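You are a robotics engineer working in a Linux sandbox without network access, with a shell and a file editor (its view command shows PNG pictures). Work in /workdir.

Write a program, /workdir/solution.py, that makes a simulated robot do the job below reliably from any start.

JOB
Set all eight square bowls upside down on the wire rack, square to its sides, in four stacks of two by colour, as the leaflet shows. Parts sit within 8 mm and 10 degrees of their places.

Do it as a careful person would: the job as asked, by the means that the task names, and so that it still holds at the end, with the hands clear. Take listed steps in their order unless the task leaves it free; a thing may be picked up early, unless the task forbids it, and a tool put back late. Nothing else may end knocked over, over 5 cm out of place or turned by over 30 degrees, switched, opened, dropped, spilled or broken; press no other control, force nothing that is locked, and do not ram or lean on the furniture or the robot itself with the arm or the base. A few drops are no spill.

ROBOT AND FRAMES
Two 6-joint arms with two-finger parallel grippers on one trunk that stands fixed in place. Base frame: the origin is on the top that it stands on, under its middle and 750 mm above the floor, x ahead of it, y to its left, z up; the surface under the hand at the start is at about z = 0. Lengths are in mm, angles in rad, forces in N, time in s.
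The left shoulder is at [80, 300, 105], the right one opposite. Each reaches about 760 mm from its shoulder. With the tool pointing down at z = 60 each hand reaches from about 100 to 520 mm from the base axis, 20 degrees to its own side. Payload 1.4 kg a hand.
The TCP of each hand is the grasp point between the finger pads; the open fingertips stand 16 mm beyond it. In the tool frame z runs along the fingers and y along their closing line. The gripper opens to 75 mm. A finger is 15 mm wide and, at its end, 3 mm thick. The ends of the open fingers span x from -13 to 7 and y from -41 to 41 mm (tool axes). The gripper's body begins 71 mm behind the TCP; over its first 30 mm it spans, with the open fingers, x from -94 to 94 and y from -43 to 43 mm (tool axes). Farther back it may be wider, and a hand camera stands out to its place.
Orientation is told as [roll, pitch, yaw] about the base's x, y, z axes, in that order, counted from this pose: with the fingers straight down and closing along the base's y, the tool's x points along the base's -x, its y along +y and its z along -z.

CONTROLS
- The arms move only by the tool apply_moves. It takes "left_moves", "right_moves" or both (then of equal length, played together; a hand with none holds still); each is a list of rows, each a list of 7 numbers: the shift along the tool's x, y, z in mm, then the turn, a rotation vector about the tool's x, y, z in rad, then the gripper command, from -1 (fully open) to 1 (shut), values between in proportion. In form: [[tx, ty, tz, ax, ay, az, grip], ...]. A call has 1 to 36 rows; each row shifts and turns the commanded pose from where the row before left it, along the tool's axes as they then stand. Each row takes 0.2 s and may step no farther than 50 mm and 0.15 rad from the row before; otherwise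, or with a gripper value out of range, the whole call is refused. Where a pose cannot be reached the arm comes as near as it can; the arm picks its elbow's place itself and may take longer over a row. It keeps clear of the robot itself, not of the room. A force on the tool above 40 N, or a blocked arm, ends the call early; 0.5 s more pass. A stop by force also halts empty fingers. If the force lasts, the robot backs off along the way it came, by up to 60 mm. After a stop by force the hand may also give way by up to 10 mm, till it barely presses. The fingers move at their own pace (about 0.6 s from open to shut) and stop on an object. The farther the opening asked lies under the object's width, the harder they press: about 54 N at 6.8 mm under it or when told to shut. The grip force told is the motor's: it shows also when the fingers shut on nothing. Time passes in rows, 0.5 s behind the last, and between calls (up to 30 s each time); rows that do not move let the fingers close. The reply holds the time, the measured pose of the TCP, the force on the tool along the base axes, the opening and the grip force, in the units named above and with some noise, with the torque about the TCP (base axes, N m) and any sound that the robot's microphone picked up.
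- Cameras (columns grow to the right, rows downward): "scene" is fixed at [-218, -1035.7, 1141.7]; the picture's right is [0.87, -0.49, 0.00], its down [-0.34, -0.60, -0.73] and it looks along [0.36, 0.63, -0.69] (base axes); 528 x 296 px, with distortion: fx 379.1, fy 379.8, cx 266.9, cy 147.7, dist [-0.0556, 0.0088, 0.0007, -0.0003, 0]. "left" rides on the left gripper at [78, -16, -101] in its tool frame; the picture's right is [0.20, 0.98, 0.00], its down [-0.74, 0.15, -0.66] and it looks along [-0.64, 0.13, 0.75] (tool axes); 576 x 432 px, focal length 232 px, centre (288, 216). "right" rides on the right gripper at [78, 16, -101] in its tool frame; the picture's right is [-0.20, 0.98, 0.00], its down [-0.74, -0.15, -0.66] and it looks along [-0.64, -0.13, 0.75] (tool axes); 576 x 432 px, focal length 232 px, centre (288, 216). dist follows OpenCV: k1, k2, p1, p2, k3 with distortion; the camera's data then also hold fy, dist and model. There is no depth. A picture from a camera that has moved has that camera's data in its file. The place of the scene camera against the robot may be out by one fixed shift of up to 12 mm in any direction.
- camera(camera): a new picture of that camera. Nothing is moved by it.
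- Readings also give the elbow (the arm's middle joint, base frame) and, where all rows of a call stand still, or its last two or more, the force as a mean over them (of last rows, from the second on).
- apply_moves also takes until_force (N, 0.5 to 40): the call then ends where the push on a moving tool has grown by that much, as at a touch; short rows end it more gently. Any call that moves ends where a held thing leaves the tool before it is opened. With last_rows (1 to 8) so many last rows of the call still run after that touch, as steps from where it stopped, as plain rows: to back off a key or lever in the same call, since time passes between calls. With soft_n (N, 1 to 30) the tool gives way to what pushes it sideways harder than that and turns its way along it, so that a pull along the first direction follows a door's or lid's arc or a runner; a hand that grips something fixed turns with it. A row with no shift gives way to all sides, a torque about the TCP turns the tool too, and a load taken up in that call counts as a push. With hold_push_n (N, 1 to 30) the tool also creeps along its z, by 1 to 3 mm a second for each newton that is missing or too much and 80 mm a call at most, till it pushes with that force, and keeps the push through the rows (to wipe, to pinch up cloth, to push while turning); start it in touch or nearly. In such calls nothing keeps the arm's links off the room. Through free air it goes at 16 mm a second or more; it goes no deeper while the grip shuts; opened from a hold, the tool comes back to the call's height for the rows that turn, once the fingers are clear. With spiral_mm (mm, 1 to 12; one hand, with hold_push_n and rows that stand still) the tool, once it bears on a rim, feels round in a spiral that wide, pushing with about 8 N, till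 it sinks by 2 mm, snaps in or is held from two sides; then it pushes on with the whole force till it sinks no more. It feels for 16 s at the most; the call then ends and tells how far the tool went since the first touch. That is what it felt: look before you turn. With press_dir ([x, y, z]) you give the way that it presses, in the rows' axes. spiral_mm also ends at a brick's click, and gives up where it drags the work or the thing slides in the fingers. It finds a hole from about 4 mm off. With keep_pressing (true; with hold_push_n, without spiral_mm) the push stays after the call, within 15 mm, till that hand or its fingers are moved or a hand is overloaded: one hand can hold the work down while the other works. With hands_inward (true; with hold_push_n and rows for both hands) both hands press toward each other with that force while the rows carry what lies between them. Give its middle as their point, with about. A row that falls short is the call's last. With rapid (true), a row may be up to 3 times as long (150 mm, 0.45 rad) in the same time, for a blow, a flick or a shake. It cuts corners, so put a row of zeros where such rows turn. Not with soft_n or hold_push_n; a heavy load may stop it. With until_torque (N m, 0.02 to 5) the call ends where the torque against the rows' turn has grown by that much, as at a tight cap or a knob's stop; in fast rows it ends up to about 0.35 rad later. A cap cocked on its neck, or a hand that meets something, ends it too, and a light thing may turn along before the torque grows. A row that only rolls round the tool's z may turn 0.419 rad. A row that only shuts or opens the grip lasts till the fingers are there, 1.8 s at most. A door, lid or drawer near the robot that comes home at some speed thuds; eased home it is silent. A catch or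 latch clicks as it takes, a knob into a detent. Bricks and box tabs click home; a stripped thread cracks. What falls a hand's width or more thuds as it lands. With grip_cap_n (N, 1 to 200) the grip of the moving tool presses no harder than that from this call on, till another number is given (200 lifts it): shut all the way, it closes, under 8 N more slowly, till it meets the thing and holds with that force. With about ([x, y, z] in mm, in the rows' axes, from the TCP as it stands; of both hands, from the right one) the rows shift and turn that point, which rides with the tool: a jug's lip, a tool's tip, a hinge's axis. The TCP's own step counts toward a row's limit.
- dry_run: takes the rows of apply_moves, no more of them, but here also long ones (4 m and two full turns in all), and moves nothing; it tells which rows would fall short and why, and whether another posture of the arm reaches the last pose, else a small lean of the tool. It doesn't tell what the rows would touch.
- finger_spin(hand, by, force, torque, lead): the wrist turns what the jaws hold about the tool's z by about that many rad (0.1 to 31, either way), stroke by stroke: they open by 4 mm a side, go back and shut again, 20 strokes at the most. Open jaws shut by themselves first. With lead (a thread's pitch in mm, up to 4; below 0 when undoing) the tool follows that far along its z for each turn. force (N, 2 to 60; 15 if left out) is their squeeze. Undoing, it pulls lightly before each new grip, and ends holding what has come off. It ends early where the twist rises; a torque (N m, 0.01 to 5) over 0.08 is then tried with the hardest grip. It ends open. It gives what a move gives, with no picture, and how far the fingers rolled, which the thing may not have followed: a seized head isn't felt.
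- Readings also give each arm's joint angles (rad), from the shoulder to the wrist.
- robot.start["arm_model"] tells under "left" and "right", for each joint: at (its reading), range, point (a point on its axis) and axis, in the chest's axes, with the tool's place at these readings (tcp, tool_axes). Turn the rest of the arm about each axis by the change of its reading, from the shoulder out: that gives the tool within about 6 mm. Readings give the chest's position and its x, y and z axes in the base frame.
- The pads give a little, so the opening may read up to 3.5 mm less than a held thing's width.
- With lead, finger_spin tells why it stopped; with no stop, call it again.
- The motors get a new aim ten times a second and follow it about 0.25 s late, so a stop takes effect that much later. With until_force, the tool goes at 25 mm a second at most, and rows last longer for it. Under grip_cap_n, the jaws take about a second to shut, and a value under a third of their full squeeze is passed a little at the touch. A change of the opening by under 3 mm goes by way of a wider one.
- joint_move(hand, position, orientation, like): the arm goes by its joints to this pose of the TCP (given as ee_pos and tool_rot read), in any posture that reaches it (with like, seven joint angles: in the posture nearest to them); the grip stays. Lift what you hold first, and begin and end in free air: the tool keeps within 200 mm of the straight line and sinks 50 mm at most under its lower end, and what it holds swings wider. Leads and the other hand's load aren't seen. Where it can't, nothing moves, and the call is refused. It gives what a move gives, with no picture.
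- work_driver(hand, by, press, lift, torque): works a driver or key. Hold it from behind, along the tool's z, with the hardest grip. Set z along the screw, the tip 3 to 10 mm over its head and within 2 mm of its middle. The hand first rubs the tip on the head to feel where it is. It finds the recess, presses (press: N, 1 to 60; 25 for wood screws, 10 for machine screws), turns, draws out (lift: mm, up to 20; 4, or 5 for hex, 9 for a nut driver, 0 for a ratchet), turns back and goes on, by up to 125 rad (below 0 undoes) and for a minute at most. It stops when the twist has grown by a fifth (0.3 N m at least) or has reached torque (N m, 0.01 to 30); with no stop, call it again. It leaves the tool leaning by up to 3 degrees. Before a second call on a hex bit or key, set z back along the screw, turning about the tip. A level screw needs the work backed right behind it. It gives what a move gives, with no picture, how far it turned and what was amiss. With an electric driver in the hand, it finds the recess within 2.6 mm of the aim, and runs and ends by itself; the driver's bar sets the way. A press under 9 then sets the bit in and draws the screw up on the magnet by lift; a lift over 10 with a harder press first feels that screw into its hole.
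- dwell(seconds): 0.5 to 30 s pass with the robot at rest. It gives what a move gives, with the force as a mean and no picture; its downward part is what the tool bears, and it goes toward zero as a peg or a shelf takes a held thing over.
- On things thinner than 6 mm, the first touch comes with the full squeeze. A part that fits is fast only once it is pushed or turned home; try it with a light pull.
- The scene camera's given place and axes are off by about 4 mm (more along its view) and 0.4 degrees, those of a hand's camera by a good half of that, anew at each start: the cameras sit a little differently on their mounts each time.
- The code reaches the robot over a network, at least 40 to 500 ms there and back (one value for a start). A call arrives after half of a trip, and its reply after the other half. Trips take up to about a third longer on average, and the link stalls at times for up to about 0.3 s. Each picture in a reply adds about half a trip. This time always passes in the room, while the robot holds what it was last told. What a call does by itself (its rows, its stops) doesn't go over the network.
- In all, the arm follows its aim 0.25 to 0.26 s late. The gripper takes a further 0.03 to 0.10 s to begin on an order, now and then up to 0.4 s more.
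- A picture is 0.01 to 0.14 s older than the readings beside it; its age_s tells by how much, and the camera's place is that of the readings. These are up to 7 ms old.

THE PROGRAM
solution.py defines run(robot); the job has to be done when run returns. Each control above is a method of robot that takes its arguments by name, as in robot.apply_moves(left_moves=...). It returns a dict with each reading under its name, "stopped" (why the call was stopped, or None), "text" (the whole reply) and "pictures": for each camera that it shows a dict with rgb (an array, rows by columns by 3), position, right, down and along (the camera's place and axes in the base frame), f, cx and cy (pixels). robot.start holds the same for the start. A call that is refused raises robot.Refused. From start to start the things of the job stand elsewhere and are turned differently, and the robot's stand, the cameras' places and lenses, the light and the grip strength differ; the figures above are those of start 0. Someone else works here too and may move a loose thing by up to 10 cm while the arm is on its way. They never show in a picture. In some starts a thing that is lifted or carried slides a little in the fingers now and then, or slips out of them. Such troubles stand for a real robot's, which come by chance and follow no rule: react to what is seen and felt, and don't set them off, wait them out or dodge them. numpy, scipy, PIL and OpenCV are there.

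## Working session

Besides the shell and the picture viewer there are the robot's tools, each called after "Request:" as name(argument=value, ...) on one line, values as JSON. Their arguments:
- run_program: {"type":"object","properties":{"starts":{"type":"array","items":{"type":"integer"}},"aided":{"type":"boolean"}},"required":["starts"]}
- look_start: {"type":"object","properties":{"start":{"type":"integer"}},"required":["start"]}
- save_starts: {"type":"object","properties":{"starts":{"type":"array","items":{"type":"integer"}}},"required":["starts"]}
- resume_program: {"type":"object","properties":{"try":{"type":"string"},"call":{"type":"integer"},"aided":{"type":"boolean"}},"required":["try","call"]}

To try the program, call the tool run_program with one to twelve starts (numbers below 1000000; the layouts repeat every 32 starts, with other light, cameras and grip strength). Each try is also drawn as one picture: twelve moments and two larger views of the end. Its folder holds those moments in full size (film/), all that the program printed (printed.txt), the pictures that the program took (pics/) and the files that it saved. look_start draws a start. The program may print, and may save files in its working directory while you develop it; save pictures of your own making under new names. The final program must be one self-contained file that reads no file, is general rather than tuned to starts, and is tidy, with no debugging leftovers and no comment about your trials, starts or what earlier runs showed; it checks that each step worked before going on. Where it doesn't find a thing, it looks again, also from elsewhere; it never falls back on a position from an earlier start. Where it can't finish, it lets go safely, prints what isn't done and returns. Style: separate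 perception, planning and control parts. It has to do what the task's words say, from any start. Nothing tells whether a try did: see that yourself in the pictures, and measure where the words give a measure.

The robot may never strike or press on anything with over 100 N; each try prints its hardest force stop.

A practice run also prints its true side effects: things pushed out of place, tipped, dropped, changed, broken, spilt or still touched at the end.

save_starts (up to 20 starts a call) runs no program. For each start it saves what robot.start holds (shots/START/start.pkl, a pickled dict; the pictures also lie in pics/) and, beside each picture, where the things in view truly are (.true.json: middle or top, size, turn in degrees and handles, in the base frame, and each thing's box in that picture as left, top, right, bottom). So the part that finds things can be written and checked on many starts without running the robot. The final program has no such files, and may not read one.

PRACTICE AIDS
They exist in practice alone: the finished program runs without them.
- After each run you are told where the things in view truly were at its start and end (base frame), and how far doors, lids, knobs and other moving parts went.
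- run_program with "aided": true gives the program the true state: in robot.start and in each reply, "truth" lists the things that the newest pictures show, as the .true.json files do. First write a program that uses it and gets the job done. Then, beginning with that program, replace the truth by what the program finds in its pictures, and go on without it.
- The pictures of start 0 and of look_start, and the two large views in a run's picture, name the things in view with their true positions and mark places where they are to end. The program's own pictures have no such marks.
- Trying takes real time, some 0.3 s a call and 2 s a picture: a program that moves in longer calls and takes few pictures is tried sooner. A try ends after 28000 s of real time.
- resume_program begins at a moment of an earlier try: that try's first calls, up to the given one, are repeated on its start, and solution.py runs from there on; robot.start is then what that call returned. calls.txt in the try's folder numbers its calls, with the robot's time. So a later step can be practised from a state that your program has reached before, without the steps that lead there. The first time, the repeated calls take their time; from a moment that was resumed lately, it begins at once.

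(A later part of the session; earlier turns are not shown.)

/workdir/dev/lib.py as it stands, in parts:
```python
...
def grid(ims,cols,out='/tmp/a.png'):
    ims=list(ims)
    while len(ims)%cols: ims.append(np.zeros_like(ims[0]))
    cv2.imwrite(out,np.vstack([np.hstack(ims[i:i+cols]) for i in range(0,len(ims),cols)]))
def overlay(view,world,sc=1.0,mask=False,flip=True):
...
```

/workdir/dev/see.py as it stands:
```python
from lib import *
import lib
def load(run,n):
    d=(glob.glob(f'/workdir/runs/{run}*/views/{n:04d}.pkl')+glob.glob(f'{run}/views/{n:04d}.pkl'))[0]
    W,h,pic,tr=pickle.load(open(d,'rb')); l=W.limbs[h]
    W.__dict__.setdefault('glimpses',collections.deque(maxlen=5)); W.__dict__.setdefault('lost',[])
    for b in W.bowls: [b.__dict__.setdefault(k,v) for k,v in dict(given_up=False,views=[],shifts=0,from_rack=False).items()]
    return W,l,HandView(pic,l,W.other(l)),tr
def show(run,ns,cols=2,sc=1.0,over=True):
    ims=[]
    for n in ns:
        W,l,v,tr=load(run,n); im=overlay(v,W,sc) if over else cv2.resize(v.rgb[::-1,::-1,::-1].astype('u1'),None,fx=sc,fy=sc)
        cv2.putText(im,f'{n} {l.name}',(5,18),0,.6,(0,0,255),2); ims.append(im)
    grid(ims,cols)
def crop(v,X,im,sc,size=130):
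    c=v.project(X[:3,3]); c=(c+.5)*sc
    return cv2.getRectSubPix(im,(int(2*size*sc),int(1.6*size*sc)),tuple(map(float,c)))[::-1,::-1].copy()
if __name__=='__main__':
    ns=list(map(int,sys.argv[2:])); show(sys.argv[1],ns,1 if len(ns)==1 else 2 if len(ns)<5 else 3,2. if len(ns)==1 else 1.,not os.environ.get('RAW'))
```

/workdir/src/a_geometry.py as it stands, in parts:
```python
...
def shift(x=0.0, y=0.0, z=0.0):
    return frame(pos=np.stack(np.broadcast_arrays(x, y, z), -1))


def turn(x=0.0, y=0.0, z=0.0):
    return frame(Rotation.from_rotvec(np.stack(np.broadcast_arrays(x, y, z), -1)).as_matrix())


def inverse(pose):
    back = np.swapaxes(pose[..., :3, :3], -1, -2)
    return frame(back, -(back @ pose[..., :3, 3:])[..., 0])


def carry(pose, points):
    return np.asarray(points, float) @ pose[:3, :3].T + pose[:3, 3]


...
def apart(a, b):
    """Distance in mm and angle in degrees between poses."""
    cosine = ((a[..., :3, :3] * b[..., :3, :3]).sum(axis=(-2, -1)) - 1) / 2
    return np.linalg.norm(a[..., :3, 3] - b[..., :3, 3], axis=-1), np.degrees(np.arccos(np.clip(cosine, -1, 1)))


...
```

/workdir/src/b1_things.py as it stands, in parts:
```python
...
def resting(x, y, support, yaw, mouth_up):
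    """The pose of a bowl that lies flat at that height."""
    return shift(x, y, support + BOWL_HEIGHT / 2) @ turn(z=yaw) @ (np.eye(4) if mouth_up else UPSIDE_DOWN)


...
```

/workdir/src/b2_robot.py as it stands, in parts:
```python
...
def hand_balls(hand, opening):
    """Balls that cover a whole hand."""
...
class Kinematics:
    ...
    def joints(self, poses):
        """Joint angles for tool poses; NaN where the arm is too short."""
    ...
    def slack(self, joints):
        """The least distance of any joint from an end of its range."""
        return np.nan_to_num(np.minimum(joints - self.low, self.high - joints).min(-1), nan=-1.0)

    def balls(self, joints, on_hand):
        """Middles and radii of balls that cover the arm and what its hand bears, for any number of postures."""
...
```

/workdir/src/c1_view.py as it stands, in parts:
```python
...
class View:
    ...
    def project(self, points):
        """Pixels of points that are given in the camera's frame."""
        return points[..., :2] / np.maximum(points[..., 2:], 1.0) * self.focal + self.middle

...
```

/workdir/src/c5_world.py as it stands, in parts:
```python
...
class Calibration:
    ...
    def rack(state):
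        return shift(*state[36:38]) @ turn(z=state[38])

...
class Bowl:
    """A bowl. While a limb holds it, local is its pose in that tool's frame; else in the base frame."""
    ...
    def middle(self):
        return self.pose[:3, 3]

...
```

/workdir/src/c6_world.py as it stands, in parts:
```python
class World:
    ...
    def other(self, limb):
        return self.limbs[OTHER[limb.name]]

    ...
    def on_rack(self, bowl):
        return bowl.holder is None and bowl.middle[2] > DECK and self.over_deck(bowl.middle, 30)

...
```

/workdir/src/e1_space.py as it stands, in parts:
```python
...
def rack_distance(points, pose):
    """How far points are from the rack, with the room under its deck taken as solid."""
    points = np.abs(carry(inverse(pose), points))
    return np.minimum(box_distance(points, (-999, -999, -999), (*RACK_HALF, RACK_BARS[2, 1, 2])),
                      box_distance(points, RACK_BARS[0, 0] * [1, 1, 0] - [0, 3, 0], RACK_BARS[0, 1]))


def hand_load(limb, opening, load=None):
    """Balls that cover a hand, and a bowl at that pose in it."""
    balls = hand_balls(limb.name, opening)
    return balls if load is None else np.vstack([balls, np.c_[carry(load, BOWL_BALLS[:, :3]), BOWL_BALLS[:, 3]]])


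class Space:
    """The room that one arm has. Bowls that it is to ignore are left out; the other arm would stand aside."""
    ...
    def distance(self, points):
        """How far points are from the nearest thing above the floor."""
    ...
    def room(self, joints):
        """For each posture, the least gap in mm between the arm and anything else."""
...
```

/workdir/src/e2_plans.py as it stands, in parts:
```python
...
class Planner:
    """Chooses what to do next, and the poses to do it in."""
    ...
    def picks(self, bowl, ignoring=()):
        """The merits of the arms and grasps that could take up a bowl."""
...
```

View /workdir/runs/037_start16/film.png

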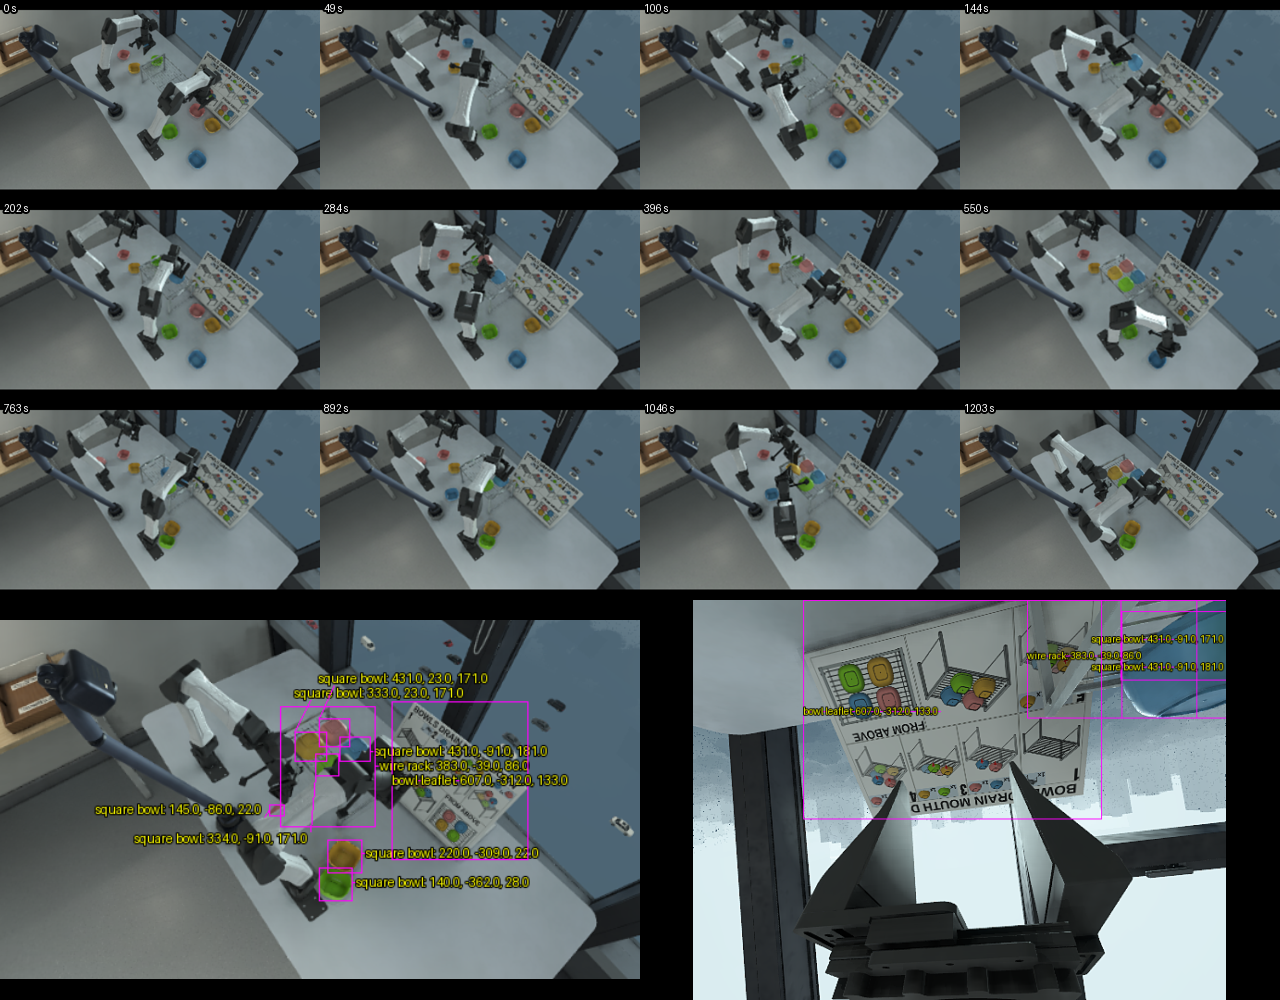

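```bash
cd /workdir/dev; cat > /tmp/t.py <<'E'
import sys; sys.path.insert(0,'/workdir/dev')
from see import *
for run,n,m,h in (('037_start16',64,61,'left'),('037_start16',57,56,'left'),('037_start15',None,411,'right')):
    fs=sorted(glob.glob(f'/workdir/runs/{run}/views/*.pkl')); n=n or max(int(f[-8:-4]) for f in fs if int(f[-8:-4])<m)
    W,l,v,tr=load(run,n); l=W.limbs[h]
    mv=[json.loads(x) for x in open(f'/workdir/runs/{run}/moves.jsonl')]
    q=[x for x in mv if x['hand']==h and x['n']<=m][-1]
    mid,r=l.model.balls(np.array(q['q']),hand_balls(h,l.width)); d=rack_distance(mid,W.rack)-r
    print(run,m,q['n'],np.round(q['q'],2),'rack gaps',d[:10].round(0),d[10:].min().round())
    print(carry(inverse(W.rack),mid[:10]).round())
    print('cal',np.degrees(W.calibration.state[:6]).round(1),W.calibration.state[6:9].round(1))
E
python /tmp/t.py; tail -1 ../runs/037_start16/trace.txt; python - <<'E'
import pickle,glob,sys; sys.path.insert(0,'/workdir/dev')
from see import *
last=None
for f in sorted(glob.glob('/workdir/runs/037_start16/views/*.pkl')):
    tr=pickle.load(open(f,'rb'))[3]
    for t in tr:
        if 'square' in t['name'] and np.hypot(t['centre'][0]-170,t['centre'][1]+330)<55:
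            s=(t['centre'],t['tilt'])
            if s!=last: print(f[-8:],s)
            last=s
E
grep -n "rack l\|rack r" ../runs/037_start15/trace.txt | awk '{print $1,$2,$3,$4,$5,$6,$7,$(NF-2),$(NF-1),$NF}' | sed -n 17,36p
```

```text
037_start16 61 61 [-0.56  0.23  1.99 -0.83 -1.04  1.82] rack gaps [193. 203. 216. 147.  96.  46.  -0.  59.  32.  16.] 19.0
[[-286.  310.  234.]
 [-272.  302.  298.]
 [-259.  293.  362.]
 [-217.  266.  323.]
 [-175.  239.  285.]
 [-133.  213.  246.]
 [ -91.  186.  208.]
 [ -36.  151.  268.]
 [ -63.  169.  239.]
 [ -29.  147.  221.]]
cal [-0.7  1.  -0.3 -0.1  2.  -1.1] [-0.1  0.2  0.4]
037_start16 56 56 [-0.52  0.12  1.81 -0.42 -1.17  1.9 ] rack gaps [210. 227. 244. 180. 135.  98.  68. 121.  98.  77.] 75.0
[[-301.  318.  238.]
 [-293.  314.  303.]
 [-286.  311.  369.]
 [-235.  282.  346.]
 [-184.  253.  323.]
 [-132.  224.  300.]
 [ -81.  195.  277.]
 [ -20.  160.  330.]
 [ -50.  177.  305.]
 [ -17.  158.  282.]]
cal [-0.2  0.9  0.3 -0.8  1.8 -0.3] [-0.4 -0.7  1.5]
037_start15 411 409 [ 0.59  0.17  2.   -0.96  0.25  1.88] rack gaps [176. 193. 212. 144.  94.  47.   8.  82.  49.  44.] 55.0
[[-278. -291.  234.]
 [-270. -285.  299.]
 [-261. -278.  364.]
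 [-218. -249.  329.]
 [-175. -221.  293.]
 [-132. -192.  257.]
 [ -88. -163.  221.]
 [ -42. -131.  289.]
 [ -66. -147.  256.]
 [ -30. -123.  243.]]
cal [ 0.1  1.  -0.1  2.1 -1.3  0.8] [0.4 2.6 1.8]
640 1202.9 cal [-0.5  0.6  0.1 -0.3  2.  -1.3] [0.5 0.  1.3] [-0.1 -0.3  0.1 -1.  -0.  -2.4] [-1.1 -0.4 -1.8]
0006.pkl ([194.0, -317.0, 22.0], 0)
0385.pkl ([217.0, -309.0, 22.0], 0)
0385.pkl ([137.0, -358.0, 32.0], 38)
0388.pkl ([217.0, -309.0, 22.0], 0)
0388.pkl ([137.0, -358.0, 32.0], 38)
0391.pkl ([217.0, -309.0, 22.0], 0)
0391.pkl ([137.0, -358.0, 32.0], 37)
0394.pkl ([217.0, -309.0, 22.0], 0)
0394.pkl ([137.0, -359.0, 32.0], 37)
0397.pkl ([217.0, -309.0, 22.0], 0)
0397.pkl ([138.0, -359.0, 32.0], 36)
0399.pkl ([217.0, -309.0, 22.0], 0)
0399.pkl ([138.0, -359.0, 32.0], 36)
0401.pkl ([217.0, -309.0, 22.0], 0)
0401.pkl ([138.0, -359.0, 32.0], 36)
0404.pkl ([217.0, -309.0, 22.0], 0)
0404.pkl ([138.0, -359.0, 32.0], 35)
0408.pkl ([217.0, -309.0, 22.0], 0)
0408.pkl ([138.0, -359.0, 32.0], 35)
0411.pkl ([217.0, -309.0, 22.0], 0)
0411.pkl ([138.0, -359.0, 32.0], 34)
0416.pkl ([217.0, -309.0, 22.0], 0)
0416.pkl ([138.0, -359.0, 32.0], 34)
0418.pkl ([217.0, -309.0, 22.0], 0)
0418.pkl ([138.0, -359.0, 32.0], 34)
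0422.pkl ([217.0, -309.0, 22.0], 0)
0422.pkl ([138.0, -359.0, 32.0], 34)
0424.pkl ([217.0, -309.0, 22.0], 0)
0424.pkl ([138.0, -359.0, 32.0], 33)
0426.pkl ([217.0, -309.0, 22.0], 0)
0426.pkl ([138.0, -359.0, 32.0], 33)
0430.pkl ([217.0, -309.0, 22.0], 0)
0430.pkl ([138.0, -359.0, 32.0], 33)
0432.pkl ([217.0, -309.0, 22.0], 0)
0432.pkl ([138.0, -359.0, 32.0], 33)
0449.pkl ([217.0, -309.0, 22.0], 0)
0449.pkl ([138.0, -360.0, 32.0], 32)
0452.pkl ([217.0, -309.0, 22.0], 0)
0452.pkl ([138.0, -360.0, 32.0], 31)
0458.pkl ([217.0, -309.0, 22.0], 0)
0458.pkl ([138.0, -360.0, 32.0], 31)
0460.pkl ([217.0, -309.0, 22.0], 0)
0460.pkl ([138.0, -360.0, 31.0], 31)
0465.pkl ([217.0, -309.0, 22.0], 0)
0465.pkl ([138.0, -360.0, 31.0], 30)
0467.pkl ([217.0, -309.0, 22.0], 0)
0467.pkl ([138.0, -360.0, 31.0], 30)
0472.pkl ([217.0, -309.0, 22.0], 0)
0472.pkl ([138.0, -360.0, 31.0], 30)
0475.pkl ([217.0, -309.0, 22.0], 0)
0475.pkl ([138.0, -360.0, 31.0], 29)
0481.pkl ([218.0, -309.0, 22.0], 0)
0481.pkl ([138.0, -360.0, 31.0], 29)
0483.pkl ([218.0, -309.0, 22.0], 0)
0483.pkl ([138.0, -360.0, 31.0], 29)
0488.pkl ([218.0, -309.0, 22.0], 0)
0488.pkl ([138.0, -360.0, 31.0], 28)
0490.pkl ([218.0, -309.0, 22.0], 0)
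0490.pkl ([138.0, -360.0, 31.0], 28)
0495.pkl ([218.0, -309.0, 22.0], 0)
0495.pkl ([138.0, -360.0, 31.0], 28)
0498.pkl ([218.0, -309.0, 22.0], 0)
0498.pkl ([138.0, -360.0, 31.0], 28)
0506.pkl ([218.0, -309.0, 22.0], 0)
0506.pkl ([138.0, -360.0, 31.0], 27)
0508.pkl ([218.0, -309.0, 22.0], 0)
0508.pkl ([139.0, -360.0, 31.0], 27)
0512.pkl ([218.0, -309.0, 22.0], 0)
0512.pkl ([139.0, -360.0, 31.0], 27)
0514.pkl ([218.0, -309.0, 22.0], 0)
0514.pkl ([139.0, -360.0, 31.0], 27)
0518.pkl ([218.0, -309.0, 22.0], 0)
0518.pkl ([139.0, -360.0, 31.0], 26)
0520.pkl ([218.0, -309.0, 22.0], 0)
0520.pkl ([139.0, -361.0, 31.0], 26)
0524.pkl ([218.0, -309.0, 22.0], 0)
0524.pkl ([139.0, -361.0, 30.0], 26)
0528.pkl ([218.0, -309.0, 22.0], 0)
0528.pkl ([139.0, -361.0, 30.0], 25)
0531.pkl ([219.0, -309.0, 22.0], 0)
0531.pkl ([139.0, -361.0, 30.0], 25)
0536.pkl ([219.0, -309.0, 22.0], 0)
0536.pkl ([139.0, -361.0, 30.0], 24)
0539.pkl ([219.0, -309.0, 22.0], 0)
0539.pkl ([139.0, -361.0, 30.0], 24)
0544.pkl ([219.0, -309.0, 22.0], 0)
0544.pkl ([139.0, -361.0, 30.0], 24)
0546.pkl ([219.0, -309.0, 22.0], 0)
0546.pkl ([139.0, -361.0, 30.0], 23)
0551.pkl ([219.0, -309.0, 22.0], 0)
0551.pkl ([139.0, -361.0, 30.0], 23)
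0553.pkl ([219.0, -309.0, 22.0], 0)
0553.pkl ([139.0, -361.0, 30.0], 23)
0564.pkl ([219.0, -309.0, 22.0], 0)
0564.pkl ([139.0, -361.0, 30.0], 22)
0567.pkl ([219.0, -309.0, 22.0], 0)
0567.pkl ([139.0, -361.0, 30.0], 22)
0572.pkl ([219.0, -309.0, 22.0], 0)
0572.pkl ([139.0, -361.0, 29.0], 22)
0574.pkl ([219.0, -309.0, 22.0], 0)
0574.pkl ([139.0, -361.0, 29.0], 21)
0580.pkl ([219.0, -309.0, 22.0], 0)
0580.pkl ([139.0, -361.0, 29.0], 21)
0582.pkl ([219.0, -309.0, 22.0], 0)
0582.pkl ([139.0, -361.0, 29.0], 20)
0588.pkl ([219.0, -309.0, 22.0], 0)
0588.pkl ([139.0, -361.0, 29.0], 20)
0590.pkl ([219.0, -309.0, 22.0], 0)
0590.pkl ([139.0, -361.0, 29.0], 20)
0594.pkl ([219.0, -309.0, 22.0], 0)
0594.pkl ([139.0, -361.0, 29.0], 20)
0596.pkl ([219.0, -309.0, 22.0], 0)
0596.pkl ([139.0, -361.0, 29.0], 20)
0600.pkl ([219.0, -309.0, 22.0], 0)
0600.pkl ([139.0, -361.0, 29.0], 20)
0602.pkl ([219.0, -309.0, 22.0], 0)
0602.pkl ([139.0, -361.0, 29.0], 20)
0607.pkl ([220.0, -309.0, 22.0], 0)
0607.pkl ([139.0, -362.0, 29.0], 19)
0609.pkl ([220.0, -309.0, 22.0], 0)
0609.pkl ([139.0, -362.0, 29.0], 19)
0615.pkl ([220.0, -309.0, 22.0], 0)
0615.pkl ([140.0, -362.0, 29.0], 19)
0622.pkl ([220.0, -309.0, 22.0], 0)
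0622.pkl ([140.0, -362.0, 29.0], 19)
0624.pkl ([220.0, -309.0, 22.0], 0)
0624.pkl ([140.0, -362.0, 29.0], 18)
0627.pkl ([220.0, -309.0, 22.0], 0)
0627.pkl ([140.0, -362.0, 29.0], 18)
0630.pkl ([220.0, -309.0, 22.0], 0)
0630.pkl ([140.0, -362.0, 29.0], 18)
0635.pkl ([220.0, -309.0, 22.0], 0)
0635.pkl ([140.0, -362.0, 28.0], 18)
0637.pkl ([220.0, -309.0, 22.0], 0)
0637.pkl ([140.0, -362.0, 28.0], 18)
204:214 434.0 rack right True 0.081 seen [375.44 10.14 -0.01]
209:216 443.5 rack left True 0.124 seen [375.52 10.07 -0.01]
269:280 558.2 rack left True 0.085 seen [375.45 9.59 -0.01]
275:282 565.7 rack right True 0.120 seen [375.27 9.6 -0.01]
293:299 595.5 rack right True 0.129 seen [375.33 9.94 -0.01]
299:301 600.1 rack left True 0.082 seen [375.63 9.8 -0.01]
359:368 727.4 rack left True 0.103 seen [375.52 9.73 -0.01]
365:370 732.3 rack right True 0.121 seen [375.4 9.83 -0.01]
413:418 829.8 rack left False 0.054 seen [375.43 9.84 -0.01]
414:418 829.8 rack left True 0.127 seen [343.24 -30.73 -0.04]
418:420 843.4 rack right True 0.105 seen [343.4 -29.67 -0.04]
426:422 848.1 rack left True 0.094 seen [344.09 -30. -0.04]
430:424 852.1 rack right True 0.157 seen [344.2 -30.35 -0.04]
435:426 857.0 rack left True 0.122 seen [344.2 -30.72 -0.04]
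439:428 865.1 rack right True 0.108 seen [344.39 -30.83 -0.04]
517:519 1024.1 rack left True 0.096 seen [344.5 -30.59 -0.04]
523:521 1028.4 rack right True 0.109 seen [344.51 -30.62 -0.04]
542:539 1057.3 rack right True 0.096 seen [344.67 -30.65 -0.04]
548:541 1061.7 rack left True 0.118 seen [344.57 -31.01 -0.04]
```

```bash
cd /workdir; grep -E "grip (left|right) (67|6.0)|part|relax|!!" runs/037_start15/trace.txt | grep -v " 67.0 6[67]\.[0-9] 0\.[0-9]" | awk '{print $1,$3,$4,$5,$6,$7,$NF}' | sed 's/grip //; s/right/R/; s/left/L/' | tr '\n' ';' | cut -c1-3800; echo; python - <<'E'
import pickle,glob,sys; sys.path.insert(0,'/workdir/dev')
from see import *
last=None
for f in sorted(glob.glob('/workdir/runs/037_start15/views/*.pkl')):
    tr=pickle.load(open(f,'rb'))[3]
    for t in tr:
        if 'rack' in t['name']:
            s=(t['centre'],t['yaw'])
            if s!=last: print(f[-8:],s)
            last=s
E
sed -n '/^397.*hand_over/,/^418/p' runs/037_start15/trace.txt | cut -c1-180
```

```text
53 R 67.0 72.6 34.7 2.3;54 relax R 72.6 34.5 [-3.5, -0.2];57 R 67.0 72.5 35.3 2.3;58 relax R 72.5 34.6 [-4.2, 0.6];61 R 67.0 72.4 36.2 2.3;62 relax R 72.4 35.9 [-3.0, 1.1];65 R 67.0 72.9 35.3 2.3;66 relax R 72.2 34.4 [-1.6, -0.1];67 L 6.0 6.5 0.2 71.4;68 !! apply_moves 35.6 67.3 stopped [];86 R 67.0 72.9 39.6 35.6;87 relax R 72.4 37.4 [1.5, 0.5];118 L 67.0 71.6 35.0 2.6;119 relax L 71.6 34.5 [-1.2, 0.0];122 L 67.0 72.0 35.0 2.6;123 relax L 71.9 34.5 [-2.2, 0.1];126 L 67.0 72.4 33.7 2.6;127 relax L 72.3 33.9 [-1.7, -0.6];130 L 67.0 72.3 35.0 2.6;131 relax L 72.3 34.7 [-2.1, -0.2];132 R 6.0 6.4 0.1 72.0;133 part L 71.7 31.2 [2.7 4.3s;166 R 67.0 72.6 34.8 2.2;167 relax R 72.1 34.0 [-3.1, -3.6];170 R 67.0 72.8 44.6 2.2;171 relax R 72.9 43.8 [-1.6, -2.4];172 L 6.0 6.6 0.6 71.4;202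 R 67.0 72.8 45.0 2.3;203 relax R 72.7 34.5 [-2.4, -0.9];204 L 6.0 6.5 0.4 72.0;205 part R 71.9 29.6 [4.6 4.2s;242 L 67.0 71.8 34.6 2.5;243 relax L 71.8 34.8 [3.2, 2.9];246 L 67.0 71.7 39.0 2.5;247 relax L 71.7 38.2 [3.5, 1.9];250 L 67.0 72.2 34.9 2.5;251 relax L 72.2 34.3 [2.4, 0.3];254 L 67.0 71.3 33.3 2.5;255 relax L 71.3 33.7 [2.6, 1.5];270 L 67.0 73.0 45.3 2.5;271 relax L 72.5 34.5 [2.4, -1.2];272 R 6.0 6.6 0.0 72.5;273 part L 72.4 32.6 [1.6 4.4s;291 L 67.0 72.9 45.0 35.8;292 relax L 72.4 33.1 [1.0, 1.7];344 R 67.0 72.0 34.2 2.9;345 relax R 72.0 32.7 [-4.2, -4.9];348 R 67.0 72.4 33.9 2.9;349 relax R 72.3 33.5 [-0.4, -3.1];352 R 67.0 71.9 33.3 2.9;353 relax R 71.9 33.1 [-7.3, -7.7];356 R 67.0 71.9 34.0 2.9;357 relax R 71.9 32.6 [-8.2, -8.2];358 L 6.0 6.0 0.1 71.8;359 part R 71.6 32.3 [6.5 4.0s;408 L 67.0 72.8 44.6 2.4;409 relax L 72.8 44.0 [1.5, -0.5];410 R 6.0 6.2 0.0 72.7;411 !! apply_moves 66.7 35.6 stopped N'];449 L 67.0 72.6 34.9 2.4;450 relax L 72.5 33.7 [1.6, 2.3];453 L 67.0 72.3 34.8 2.4;454 relax L 72.3 34.4 [-4.5, -2.8];457 L 67.0 72.2 34.3 2.4;458 relax L 72.1 33.2 [-1.9, -1.1];461 L 67.0 72.4 33.9 2.4;462 relax L 72.3 33.1 [-1.1, -1.5];463 !! apply_moves 66.8 6.6 stopped [];483 L 67.0 72.6 35.4 2.3;484 relax L 72.6 35.4 [-3.6, -1.9];487 L 67.0 72.9 35.4 2.3;488 relax L 72.9 35.2 [-2.7, -2.1];489 !! apply_moves 66.5 5.2 stopped [];508 L 67.0 72.7 35.0 2.8;509 relax L 72.7 35.3 [-4.8, -7.0];510 R 6.0 6.1 0.6 71.6;511 part L 71.8 32.9 [5.1 4.3s;530 R 67.0 72.7 34.3 67.1;531 relax R 72.4 32.8 [0.0, -0.6];582 R 67.0 72.3 34.9 2.5;583 relax R 72.3 35.0 [-2.4, -2.3];586 R 67.0 73.1 46.1 2.5;587 relax R 73.1 46.6 [0.5, 0.8];588 !! apply_moves 4.1 69.8 stopped [];608 relax R 66.8 0.7 [1.9, -0.1];611 R 67.0 68.2 8.3 2.9;612 relax R 68.2 8.4 [1.6, 0.4];615 R 67.0 69.2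 12.0 2.9;616 relax R 67.7 4.7 [-0.2, -0.4];619 R 67.0 67.4 2.9 2.9;620 relax R 66.9 0.0 [0.2, -1.1];

0006.pkl ([383.0, 12.0, 86.0], -90.0)
0299.pkl ([384.0, 12.0, 86.0], -90.0)
0418.pkl ([352.0, -28.0, 86.0], -92.0)
397  790.8 == hand_over right pink
397  790.8   plan tilt 126 [-3.  3. 95.] turn 55
399  799.2   trk right pink True m 0.92 s 0.85 n1 est [ 50.7  66.3 316.2] tilt 122 err [ 0.7  1.3 -0.8] ttilt 124 ('inhand', [0.1, 1.5, -4.4, -0.5, 0.6, 1.3], 'w', 2.4)
399  799.2   hover right True 0.073 seen 0.09 [ 0.4  0.2 -0.2 -0.1  0.1  0.1] [375.43   9.84  -0.01]
400  801.7   settle right 0 [2.2 0.2] [2.2 0.2] [0.3, 0.2, 2.8]
401  803.3   grip left 75.0 74.9 0.0 [-1.3, -0.9, -1.4] 1.6s other 2.4
404  807.8   trk left pink True m 0.83 s 0.78 n2 est [ 45.8  68.  279.1] tilt 126 err [-1.2 -0.   4.1] ttilt 127 ('inhand', [-3.2, -2.7, -4.7, 0.9, 1.6, 2.6], 'w', 2.4)
405  809.9   settle left 0 [0.7 0.1] [0.7 0.1] [1.6, 1.0, 0.3]
406  809.9   trk left pink True m 0.87 s 0.88 n1 est [ 45.7  67.5 278.1] tilt 126 err [-1.3 -0.5  3.1] ttilt 127 ('inhand', [-4.1, -2.2, -3.0, 1.5, 3.0, 3.5], 'w', 2.4)
408  813.8   grip left 67.0 72.8 44.6 [1.8, 1.3, 2.5] 1.7s other 2.4
409  815.4   relax left 72.8 44.0 [1.5, 0.2, -0.5]
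410  817.0   grip right 6.0 6.2 0.0 [-2.2, -2.0, 0.4] 1.6s other 72.7
411  819.2 !! apply_moves 66.7 35.6 stopped in row 6 (left hand): the held thing left the tool; the comman ['the right forearm leant on something, up to 5 N']
411  819.2 PRINT the pink bowl has slipped from the left hand
411  819.2 PRINT stopped in row 6 (left hand): the held thing left the tool; the commanded pose is now the measured one
411  819.2 == recover
412  820.8   grip left 75.0 74.7 0.0 [2.1, -0.5, 2.0] 1.6s other 35.6
416  827.0 == inspect
418  829.8   rack left False 0.054 seen 0.44 [0. 0. 0. 0. 0. 0.] [375.43   9.84  -0.01]
```

```bash
cd /workdir; sed -n '/^468.*recover/,/^502.*search/p' runs/037_start17/trace.txt | grep -E "green|==|PRINT" | grep -v "== recover" | cut -c1-150; cd dev; python see.py 037_start17 473 475 477 483 486 488 2>&1 | tail -1; ls ../runs/037_start17/views | awk '$1>"0470" && $1<"0503"' | tr '\n' ' '
```

```text
471  768.0 == inspect
473  770.6   trk right green None m 0.80 s 1.00 n17 est [-48.6 -59.2 172.9] tilt 180 err [-1.6 -1.2  1.9] ttilt 180 149.4
475  776.0   trk left green None m 0.63 s 0.93 n17 est [-48.6 -59.2 172.9] tilt 180 err [-1.6 -1.2  1.9] ttilt 180 149.4
475  776.0   std left green True 2 m 0.93 s 0.74 est [-71.3 -63.3 188.4] tilt 142 err [-1.3 -7.3 -3.6] ttilt 154
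475  776.0   new left green m 0.93 s 0.74 est [-71.3 -63.3 188.4] tilt 142 err [-1.3 -7.3 -3.6] ttilt 154 None
477  780.1   trk right green True m 0.94 s 0.57 n14 est [-59.3 -44.4 172.8] tilt 180 err [-12.3  13.6   1.8] ttilt 180 149.4
477  780.1   new right green m 0.80 s 0.59 est [-46.8 -59.9 172.2] tilt 180 err [ 0.2 -1.9  1.2] ttilt 180 149.4
477  780.1 == take green
481  791.3   trk right green None m 0.45 s 0.54 n14 est [-59.3 -44.4 172.8] tilt 180 err [-12.3  13.6   1.8] ttilt 180 149.4
486  795.1   trk right green None m 0.51 s 0.57 n14 est [-59.3 -44.4 172.8] tilt 180 err [-12.3  11.6   1.8] ttilt 180 149.4
486  795.1 PRINT the green bowl is not seen where it was
487  796.8 == inspect
489  799.8   trk left green True m 0.92 s 0.30 n2 est [-58.5 -59.9 171.5] tilt 180 err [-11.5  -3.9   0.5] ttilt 180 149.4
489  799.8   trk left green True m 0.78 s 0.42 n14 est [-42.5 -59.7 172.1] tilt 180 err [ 4.5 -3.7  1.1] ttilt 180 149.4
491  803.7   trk right green True m 0.76 s 0.65 n14 est [-57.7 -54.7 172.4] tilt 180 err [-10.7   1.3   1.4] ttilt 180 149.4
491  803.7   trk right green None m 0.79 s 0.33 n14 est [-42.5 -59.7 172.1] tilt 180 err [ 4.5 -3.7  1.1] ttilt 180 149.4
491  803.7 == take green
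495  811.8   trk right green None m 0.26 s 0.35 n14 est [-57.7 -54.7 172.4] tilt 180 err [-10.7   1.3   1.4] ttilt 180 149.4
497  813.2   trk right green None m 0.33 s 0.69 n14 est [-57.7 -54.7 172.4] tilt 180 err [-10.7   2.3   1.4] ttilt 180 149.4
497  813.2 PRINT the green bowl is not seen where it was
498  815.1 == inspect
500  817.9   trk left green None m 1.00 s 0.26 n2 est [-57.7 -54.7 172.4] tilt 180 err [-10.7   2.3   1.4] ttilt 180 149.4
500  817.9   trk left green None m 0.97 s 0.27 n2 est [-42.5 -59.7 172.1] tilt 180 err [ 4.5 -2.7  1.1] ttilt 180 149.4
502  822.9   trk right green True m 0.83 s 0.63 n14 est [-54.1 -44.5 172.9] tilt 180 err [-7.1 12.5  1.9] ttilt 180 149.4
502  822.9 == search
IndexError: list index out of range
0473.pkl 0475.pkl 0477.pkl 0481.pkl 0486.pkl 0489.pkl 0491.pkl 0495.pkl 0497.pkl 0500.pkl 0502.pkl 
```

```bash
cd /workdir/dev; cat >> see.py <<'E'
E
cat > zoom.py <<'E'
"""crops round a point of the rack, with the known bowls' outlines: zoom.py RUN x,y n n n"""
from see import *
def zoom(run,n,xy,size=110,z=175,out=330):
    W,l,v,tr=load(run,n); X=inverse(v.pose)@W.rack@shift(*xy,z); s=232*size/X[2,3]; sc=out/2/s
    im=overlay(v,W,sc,flip=False); c=(v.project(X[:3,3])+.5)*sc
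    o=cv2.getRectSubPix(im,(out,out),tuple(map(float,c)))[::-1,::-1].copy(); cv2.putText(o,f'{n} {l.name}',(5,18),0,.6,(0,0,255),2); return o
if __name__=='__main__':
    p=list(map(float,sys.argv[2].split(','))); grid([zoom(sys.argv[1],int(n),p[:2],z=p[2] if len(p)>2 else 175) for n in sys.argv[3:]],4)
E
python zoom.py 037_start17 -55,-60 473 475 477 481 486 489 491 502
```

```text
(no output)
```

View /tmp/a.png

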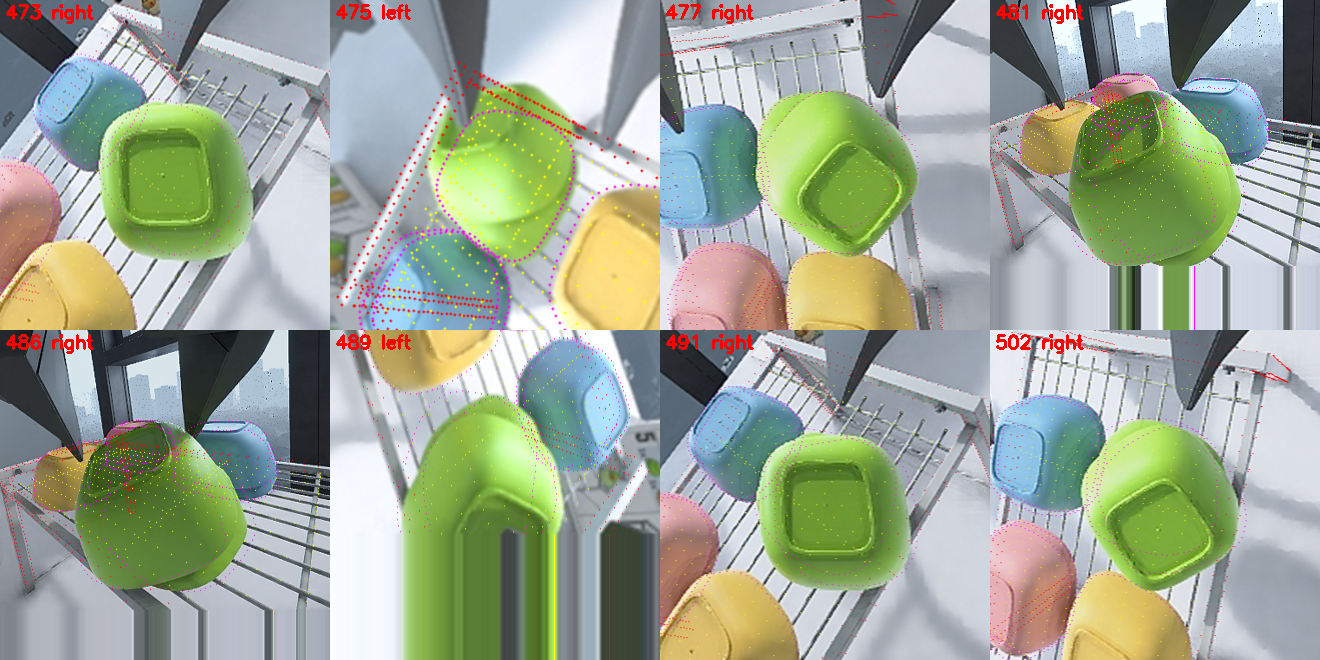

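```bash
cd /workdir; sed -n '/^324.*recover/,/^335.*take/p' runs/037_start16/trace.txt | grep -E "trk|new|std|==" | grep -v "0.0$" | cut -c1-140; sed -n '/^588.*recover/,$p' runs/037_start15/trace.txt | grep -E "trk.*green|==|grip|plan" | cut -c1-190 | head -16; cd dev; cat tumb_cases.py | head -30; python - <<'E'
from zoom import *
grid([zoom('037_start16',n,(0,0),170) for n in (329,331,333,335)]+[zoom('037_start15',n,(-48,-55),110,z=270) for n in (595,597,603,605)],4)
E
```

```text
324  619.9 == recover
327  625.2 == inspect
329  628.3   trk right green True m 1.00 s 1.00 n1 est [-46.9 -56.  172.5] tilt 180 err [ 0.1 -0.8  1.5] ttilt 180 149.4
329  628.3   trk right yellow True m 0.98 s 0.53 n1 est [-49.3  70.5 173.5] tilt 179 err [ 0.4 -1.3  2.5] ttilt 180 149.4
329  628.3   trk right blue True m 0.72 s 0.73 n17 est [ 47.8 -74.3 172.1] tilt 180 err [-1.9 -0.4  1.1] ttilt 180 149.4
329  628.3   trk right pink None m 0.53 s 0.63 n8 est [ 48.3  61.8 170.6] tilt 180 err [ -2.1 -19.3  -0.4] ttilt 180 149.4
329  628.3   new right blue m 1.00 s 0.56 est [ 14.8   7.2 171. ] tilt 1 err [ 1.6 -0.5  0. ] ttilt 0 149.4
331  636.7   trk left yellow True m 1.00 s 0.92 n1 est [-51.2  72.7 173.6] tilt 180 err [-1.5  0.8  2.6] ttilt 180 149.4
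331  636.7   trk left green True m 0.84 s 0.74 n14 est [-47.  -54.5 171.7] tilt 180 err [0.  0.7 0.7] ttilt 180 149.4
331  636.7   trk left blue True m 0.97 s 0.48 n1 est [ 14.1   8.4 170.7] tilt 1 err [ 0.9  0.6 -0.3] ttilt 0 149.4
331  636.7   trk left blue True m 0.93 s 0.51 n1 est [ 49.6 -72.7 172.1] tilt 180 err [-0.1  1.1  1.1] ttilt 180 149.4
333  643.6   trk right green True m 0.98 s 1.00 n1 est [-47.2 -55.8 171.4] tilt 180 err [-0.2 -0.6  0.4] ttilt 180 149.4
333  643.6   trk right blue True m 0.97 s 0.32 n1 est [ 49.7 -73.5 169.3] tilt 179 err [-0.   0.4 -1.7] ttilt 180 149.4
333  643.6   trk right blue True m 1.00 s 0.70 n1 est [ 12.8   8.  172.5] tilt 1 err [-0.4  0.2  1.5] ttilt 0 149.4
333  643.6   trk right yellow True m 0.97 s 0.66 n1 est [-51.1  71.9 170.9] tilt 180 err [-1.3  0.  -0.1] ttilt 180 149.4
335  646.5   trk left yellow True m 0.96 s 0.97 n1 est [-50.   73.9 172.7] tilt 180 err [-0.3  2.   1.7] ttilt 180 149.4
335  646.5   trk left pink True m 0.85 s 0.74 n2 est [ 49.7  83.3 171. ] tilt 180 err [-0.7  2.2 -0. ] ttilt 180 149.4
335  646.5   trk left blue True m 0.98 s 0.39 n1 est [ 13.8   7.7 172.7] tilt 1 err [ 0.7 -0.   1.7] ttilt 0 149.4
335  646.5   trk left green True m 0.99 s 0.70 n1 est [-46.9 -54.9 170.6] tilt 180 err [ 0.1  0.3 -0.4] ttilt 180 149.4
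335  646.5   trk left blue True m 1.00 s 0.55 n1 est [ 50.5 -72.3 171.8] tilt 180 err [0.8 1.6 0.8] ttilt 180 149.4
335  646.5 == take pink
588 1154.4 == recover
589 1155.8   grip left 0.0 2.9 56.3 [0.9, 0.2, 0.5] 1.4s other 66.7
590 1157.1   grip right 75.0 74.6 0.1 [0.1, -1.3, 0.0] 1.3s other 2.9
595 1163.4   trk left green True m 1.00 s 0.79 n1 est [-48.3 -53.7 302. ] tilt 127 err [0.7 3.1 2. ] ttilt 126 ('inhand', [9.6, -1.0, 9.8, 0.2, -9.8, -1.1], 'w', 2.9)
595 1163.4 == hand_over left green
595 1163.4   plan tilt 132 [14.  4. 89.] turn 57
598 1170.2   trk left green True m 0.97 s 0.79 n1 est [-30.9 -44.9 318.5] tilt 132 err [0.4 3.3 2.5] ttilt 132 ('inhand', [10.2, -1.0, 9.3, -0.4, -9.9, -1.9], 'w', 2.9)
603 1179.0   trk right green True m 1.00 s 0.46 n1 est [-33.4 -48.3 270.4] tilt 133 err [-3.1  0.8  1.4] ttilt 132 ('inhand', [12.8, -2.4, 7.5, 0.7, -10.5, 0.1], 'w', 2.9)
605 1181.3   trk right green True m 0.97 s 0.74 n1 est [-33.4 -48.2 270.2] tilt 133 err [-3.1  0.9  2.2] ttilt 132 ('inhand', [13.1, -2.4, 7.5, 0.9, -9.5, -0.9], 'w', 2.9)
607 1184.9   grip right 67.0 66.8 0.0 [3.8, -3.8, 2.5] 1.3s other 2.9
609 1187.8   grip right 75.0 74.8 0.1 [1.1, -1.2, 0.2] 1.3s other 2.9
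611 1190.6   grip right 67.0 68.2 8.3 [3.7, -4.2, 3.5] 1.4s other 2.9
613 1193.5   grip right 75.0 75.2 0.1 [-0.3, -1.5, -0.7] 1.4s other 2.9
615 1196.2   grip right 67.0 69.2 12.0 [4.1, -2.0, 1.8] 1.4s other 2.9
617 1198.9   grip right 75.0 75.1 0.0 [2.4, -0.5, 2.4] 1.2s other 2.9
619 1201.6   grip right 67.0 67.4 2.9 [3.9, -2.3, 4.5] 1.4s other 2.9
from lib import *
import lib
out=[]
for d in sorted(glob.glob('/workdir/runs/0[23]*/views')):
    seq=[]
    for f in sorted(glob.glob(d+'/*.pkl')):
        try: W,h,pic,tr=pickle.load(open(f,'rb'))
        except Exception as e: break
        held=any(b.holder is not None for b in W.bowls)
        for t in tr or []:
            if 'square' in t['name'] and 7<t['tilt']<173 and not held: seq.append((int(f[-8:-4]),tuple(t['centre']),t['tilt']))
    g=collections.defaultdict(list)
    for n,c,t in seq: g[c,t].append(n)
    for k,v in g.items():
        if len(v)>=2: print(d.split('/')[-2],k,v)Traceback (most recent call last):
  File "<stdin>", line 2, in <module>
  File "/workdir/dev/zoom.py", line 4, in zoom
    W,l,v,tr=load(run,n); X=inverse(v.pose)@W.rack@shift(*xy,z); s=232*size/X[2,3]; sc=out/2/s
             ~~~~^^^^^^^
  File "/workdir/dev/see.py", line 4, in load
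    d=(glob.glob(f'/workdir/runs/{run}*/views/{n:04d}.pkl')+glob.glob(f'{run}/views/{n:04d}.pkl'))[0]
      ~~~~~~~~~~~~~~~~~~~~~~~~~~~~~~~~~~~~~~~~~~~~~~~~~~~~~~~~~~~~~~~~~~~~~~~~~~~~~~~~~~~~~~~~~~~~^^^
IndexError: list index out of range
```

View /tmp/a.png

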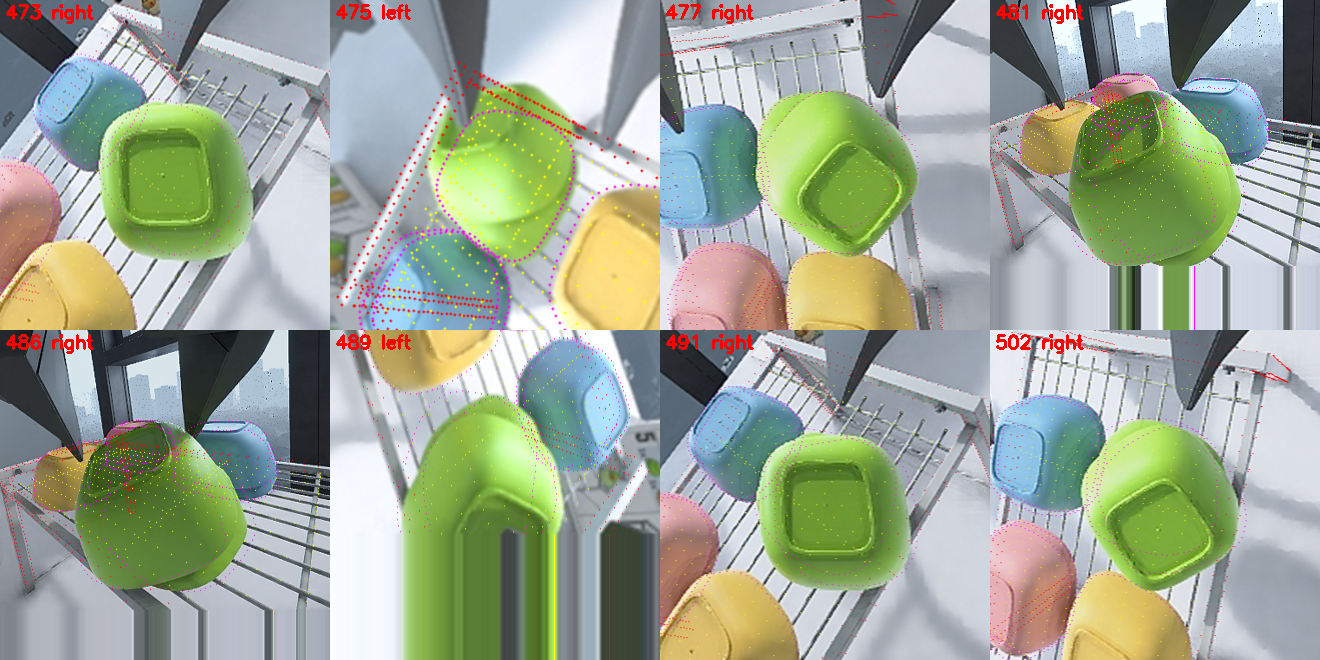

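```bash
cd /workdir/dev; cat > reach.py <<'E'
"""how often a bowl that lies anywhere on the rack can be taken"""
from see import *
import lib
def trial(kind,n=60,seed=0,show=False):
    W,l,v,tr=load('037_start14',115); rng=np.random.default_rng(seed); bad=[]
    for l in W.limbs.values(): l.joints=RESTS[l.name][-1]
    far=Bowl('blue',resting(520,-430,0,0,True)),Bowl('blue',resting(520,430,0,0,True))
    for k in range(n):
        W.rack=shift(*[(383,-38),(383,12),(383,62),(333,12)][k%4]); W.bowls=[]
        x,y,yaw=rng.uniform((-85,-110,0),(85,110,1.57))
        pose=W.rack@resting(x,y,DECK,yaw,kind=='up')
        if kind=='cocked':
            x,y=list(STACKS.values())[k//4%4]; a=rng.uniform(0,6.28); t=rng.uniform(.15,.6)
            W.bowls.append(Bowl('pink',W.rack@resting(x,y,DECK,0,False)))
            pose=W.rack@shift(x,y,DECK+22+10+22*t)@turn(z=a)@shift(x=50*t)@turn(y=t)@turn(z=yaw)@UPSIDE_DOWN
        b=Bowl('pink',pose); W.bowls.append(b)
        for c,(sx,sy) in STACKS.items():
            p=W.rack@resting(sx,sy,DECK,0,False)
            if apart(p,pose)[0]>(75 if kind=='up' else 98) and rng.random()<.7: W.bowls.append(Bowl('green',p))
        if not Planner(W).picks(b): bad.append((k%4,round(x),round(y),round(np.degrees(yaw))))
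    print(kind,len(bad),'of',n,bad[:8] if show else '')
def cases():
    for run,n,c in (('037_start14',122,'pink'),('037_start16',335,'blue')):
        W,l,v,tr=load(run,n); b=[b for b in W.bowls if b.colour==c and b.mouth_up and W.on_rack(b)][0]
        p=Planner(W).picks(b); print(run,len(p),max(p.values(),default=None))
if __name__=='__main__':
    cases()
    for k in ('up','down','cocked'): trial(k,show=True)
E
time python reach.py
```

```text
037_start14 0 None
037_start16 0 None
up 0 of 60 []
down 0 of 60 []
cocked 8 of 60 [(0, 48, -55, 4), (1, 48, -55, 73), (3, 48, -55, 35), (2, 48, 63, 56), (2, -48, 63, 84), (2, 48, -55, 79), (0, -48, -55, 52), (2, 48, 63, 29)]
real	0m1.491s
user	0m1.455s
sys	0m0.174s
```

```bash
cd /workdir/dev; cat > /tmp/t.py <<'E'
import sys; sys.path.insert(0,'/workdir/dev')
from see import *
for run,n,c in (('037_start14',122,'pink'),('037_start16',335,'blue')):
    W,l,v,tr=load(run,n); b=[b for b in W.bowls if b.colour==c and b.mouth_up and W.on_rack(b)][0]; P=Planner(W)
    print(run,b.middle.round())
    for limb in W.limbs.values():
        sp=Space(W,limb,hand_load(limb,36),[b,W.other(limb)]); out=[]
        for i,g in enumerate(WALL_GRASPS):
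            q=limb.model.joints(b.pose@g.way); s=limb.model.slack(q)
            if s.min()>-.15:
                m,r=limb.model.balls(q,sp.on_hand); d=sp.distance(m)-r; k=np.unravel_index(d.argmin(),d.shape)
                out.append(f'{i}: sl {s.round(2)} room {sp.room(q).min():.0f} {k[0]},{k[1]}')
        print(limb.name,*out,sep='\n  ')
E
python /tmp/t.py
```

```text
037_start14 [451. -18. 173.]
left
  2: sl [ 0.23  0.13  0.04 -0.1 ] room 18 0,22
right
  2: sl [ 0.58  0.41  0.25 -0.13] room 18 0,22
  6: sl [ 0.28  0.18  0.1  -0.02] room -0 0,22
  10: sl [ 0.28  0.17  0.08 -0.05] room -7 0,25
  11: sl [ 0.28  0.18  0.1  -0.02] room -6 0,25
037_start16 [398. -32. 173.]
left
  0: sl [0.13 0.12 0.11 0.02] room -11 0,28
  4: sl [ 0.3   0.2   0.1  -0.03] room -2 0,27
  5: sl [0.54 0.45 0.37 0.27] room -5 0,31
  20: sl [0.7  0.6  0.51 0.39] room -22 0,22
right
  2: sl [0.72 0.62 0.54 0.44] room -11 0,24
  6: sl [-0.   -0.01 -0.02 -0.04] room -15 0,24
  10: sl [0.34 0.24 0.15 0.03] room -7 0,27
  11: sl [0.62 0.52 0.45 0.35] room -7 0,27
```

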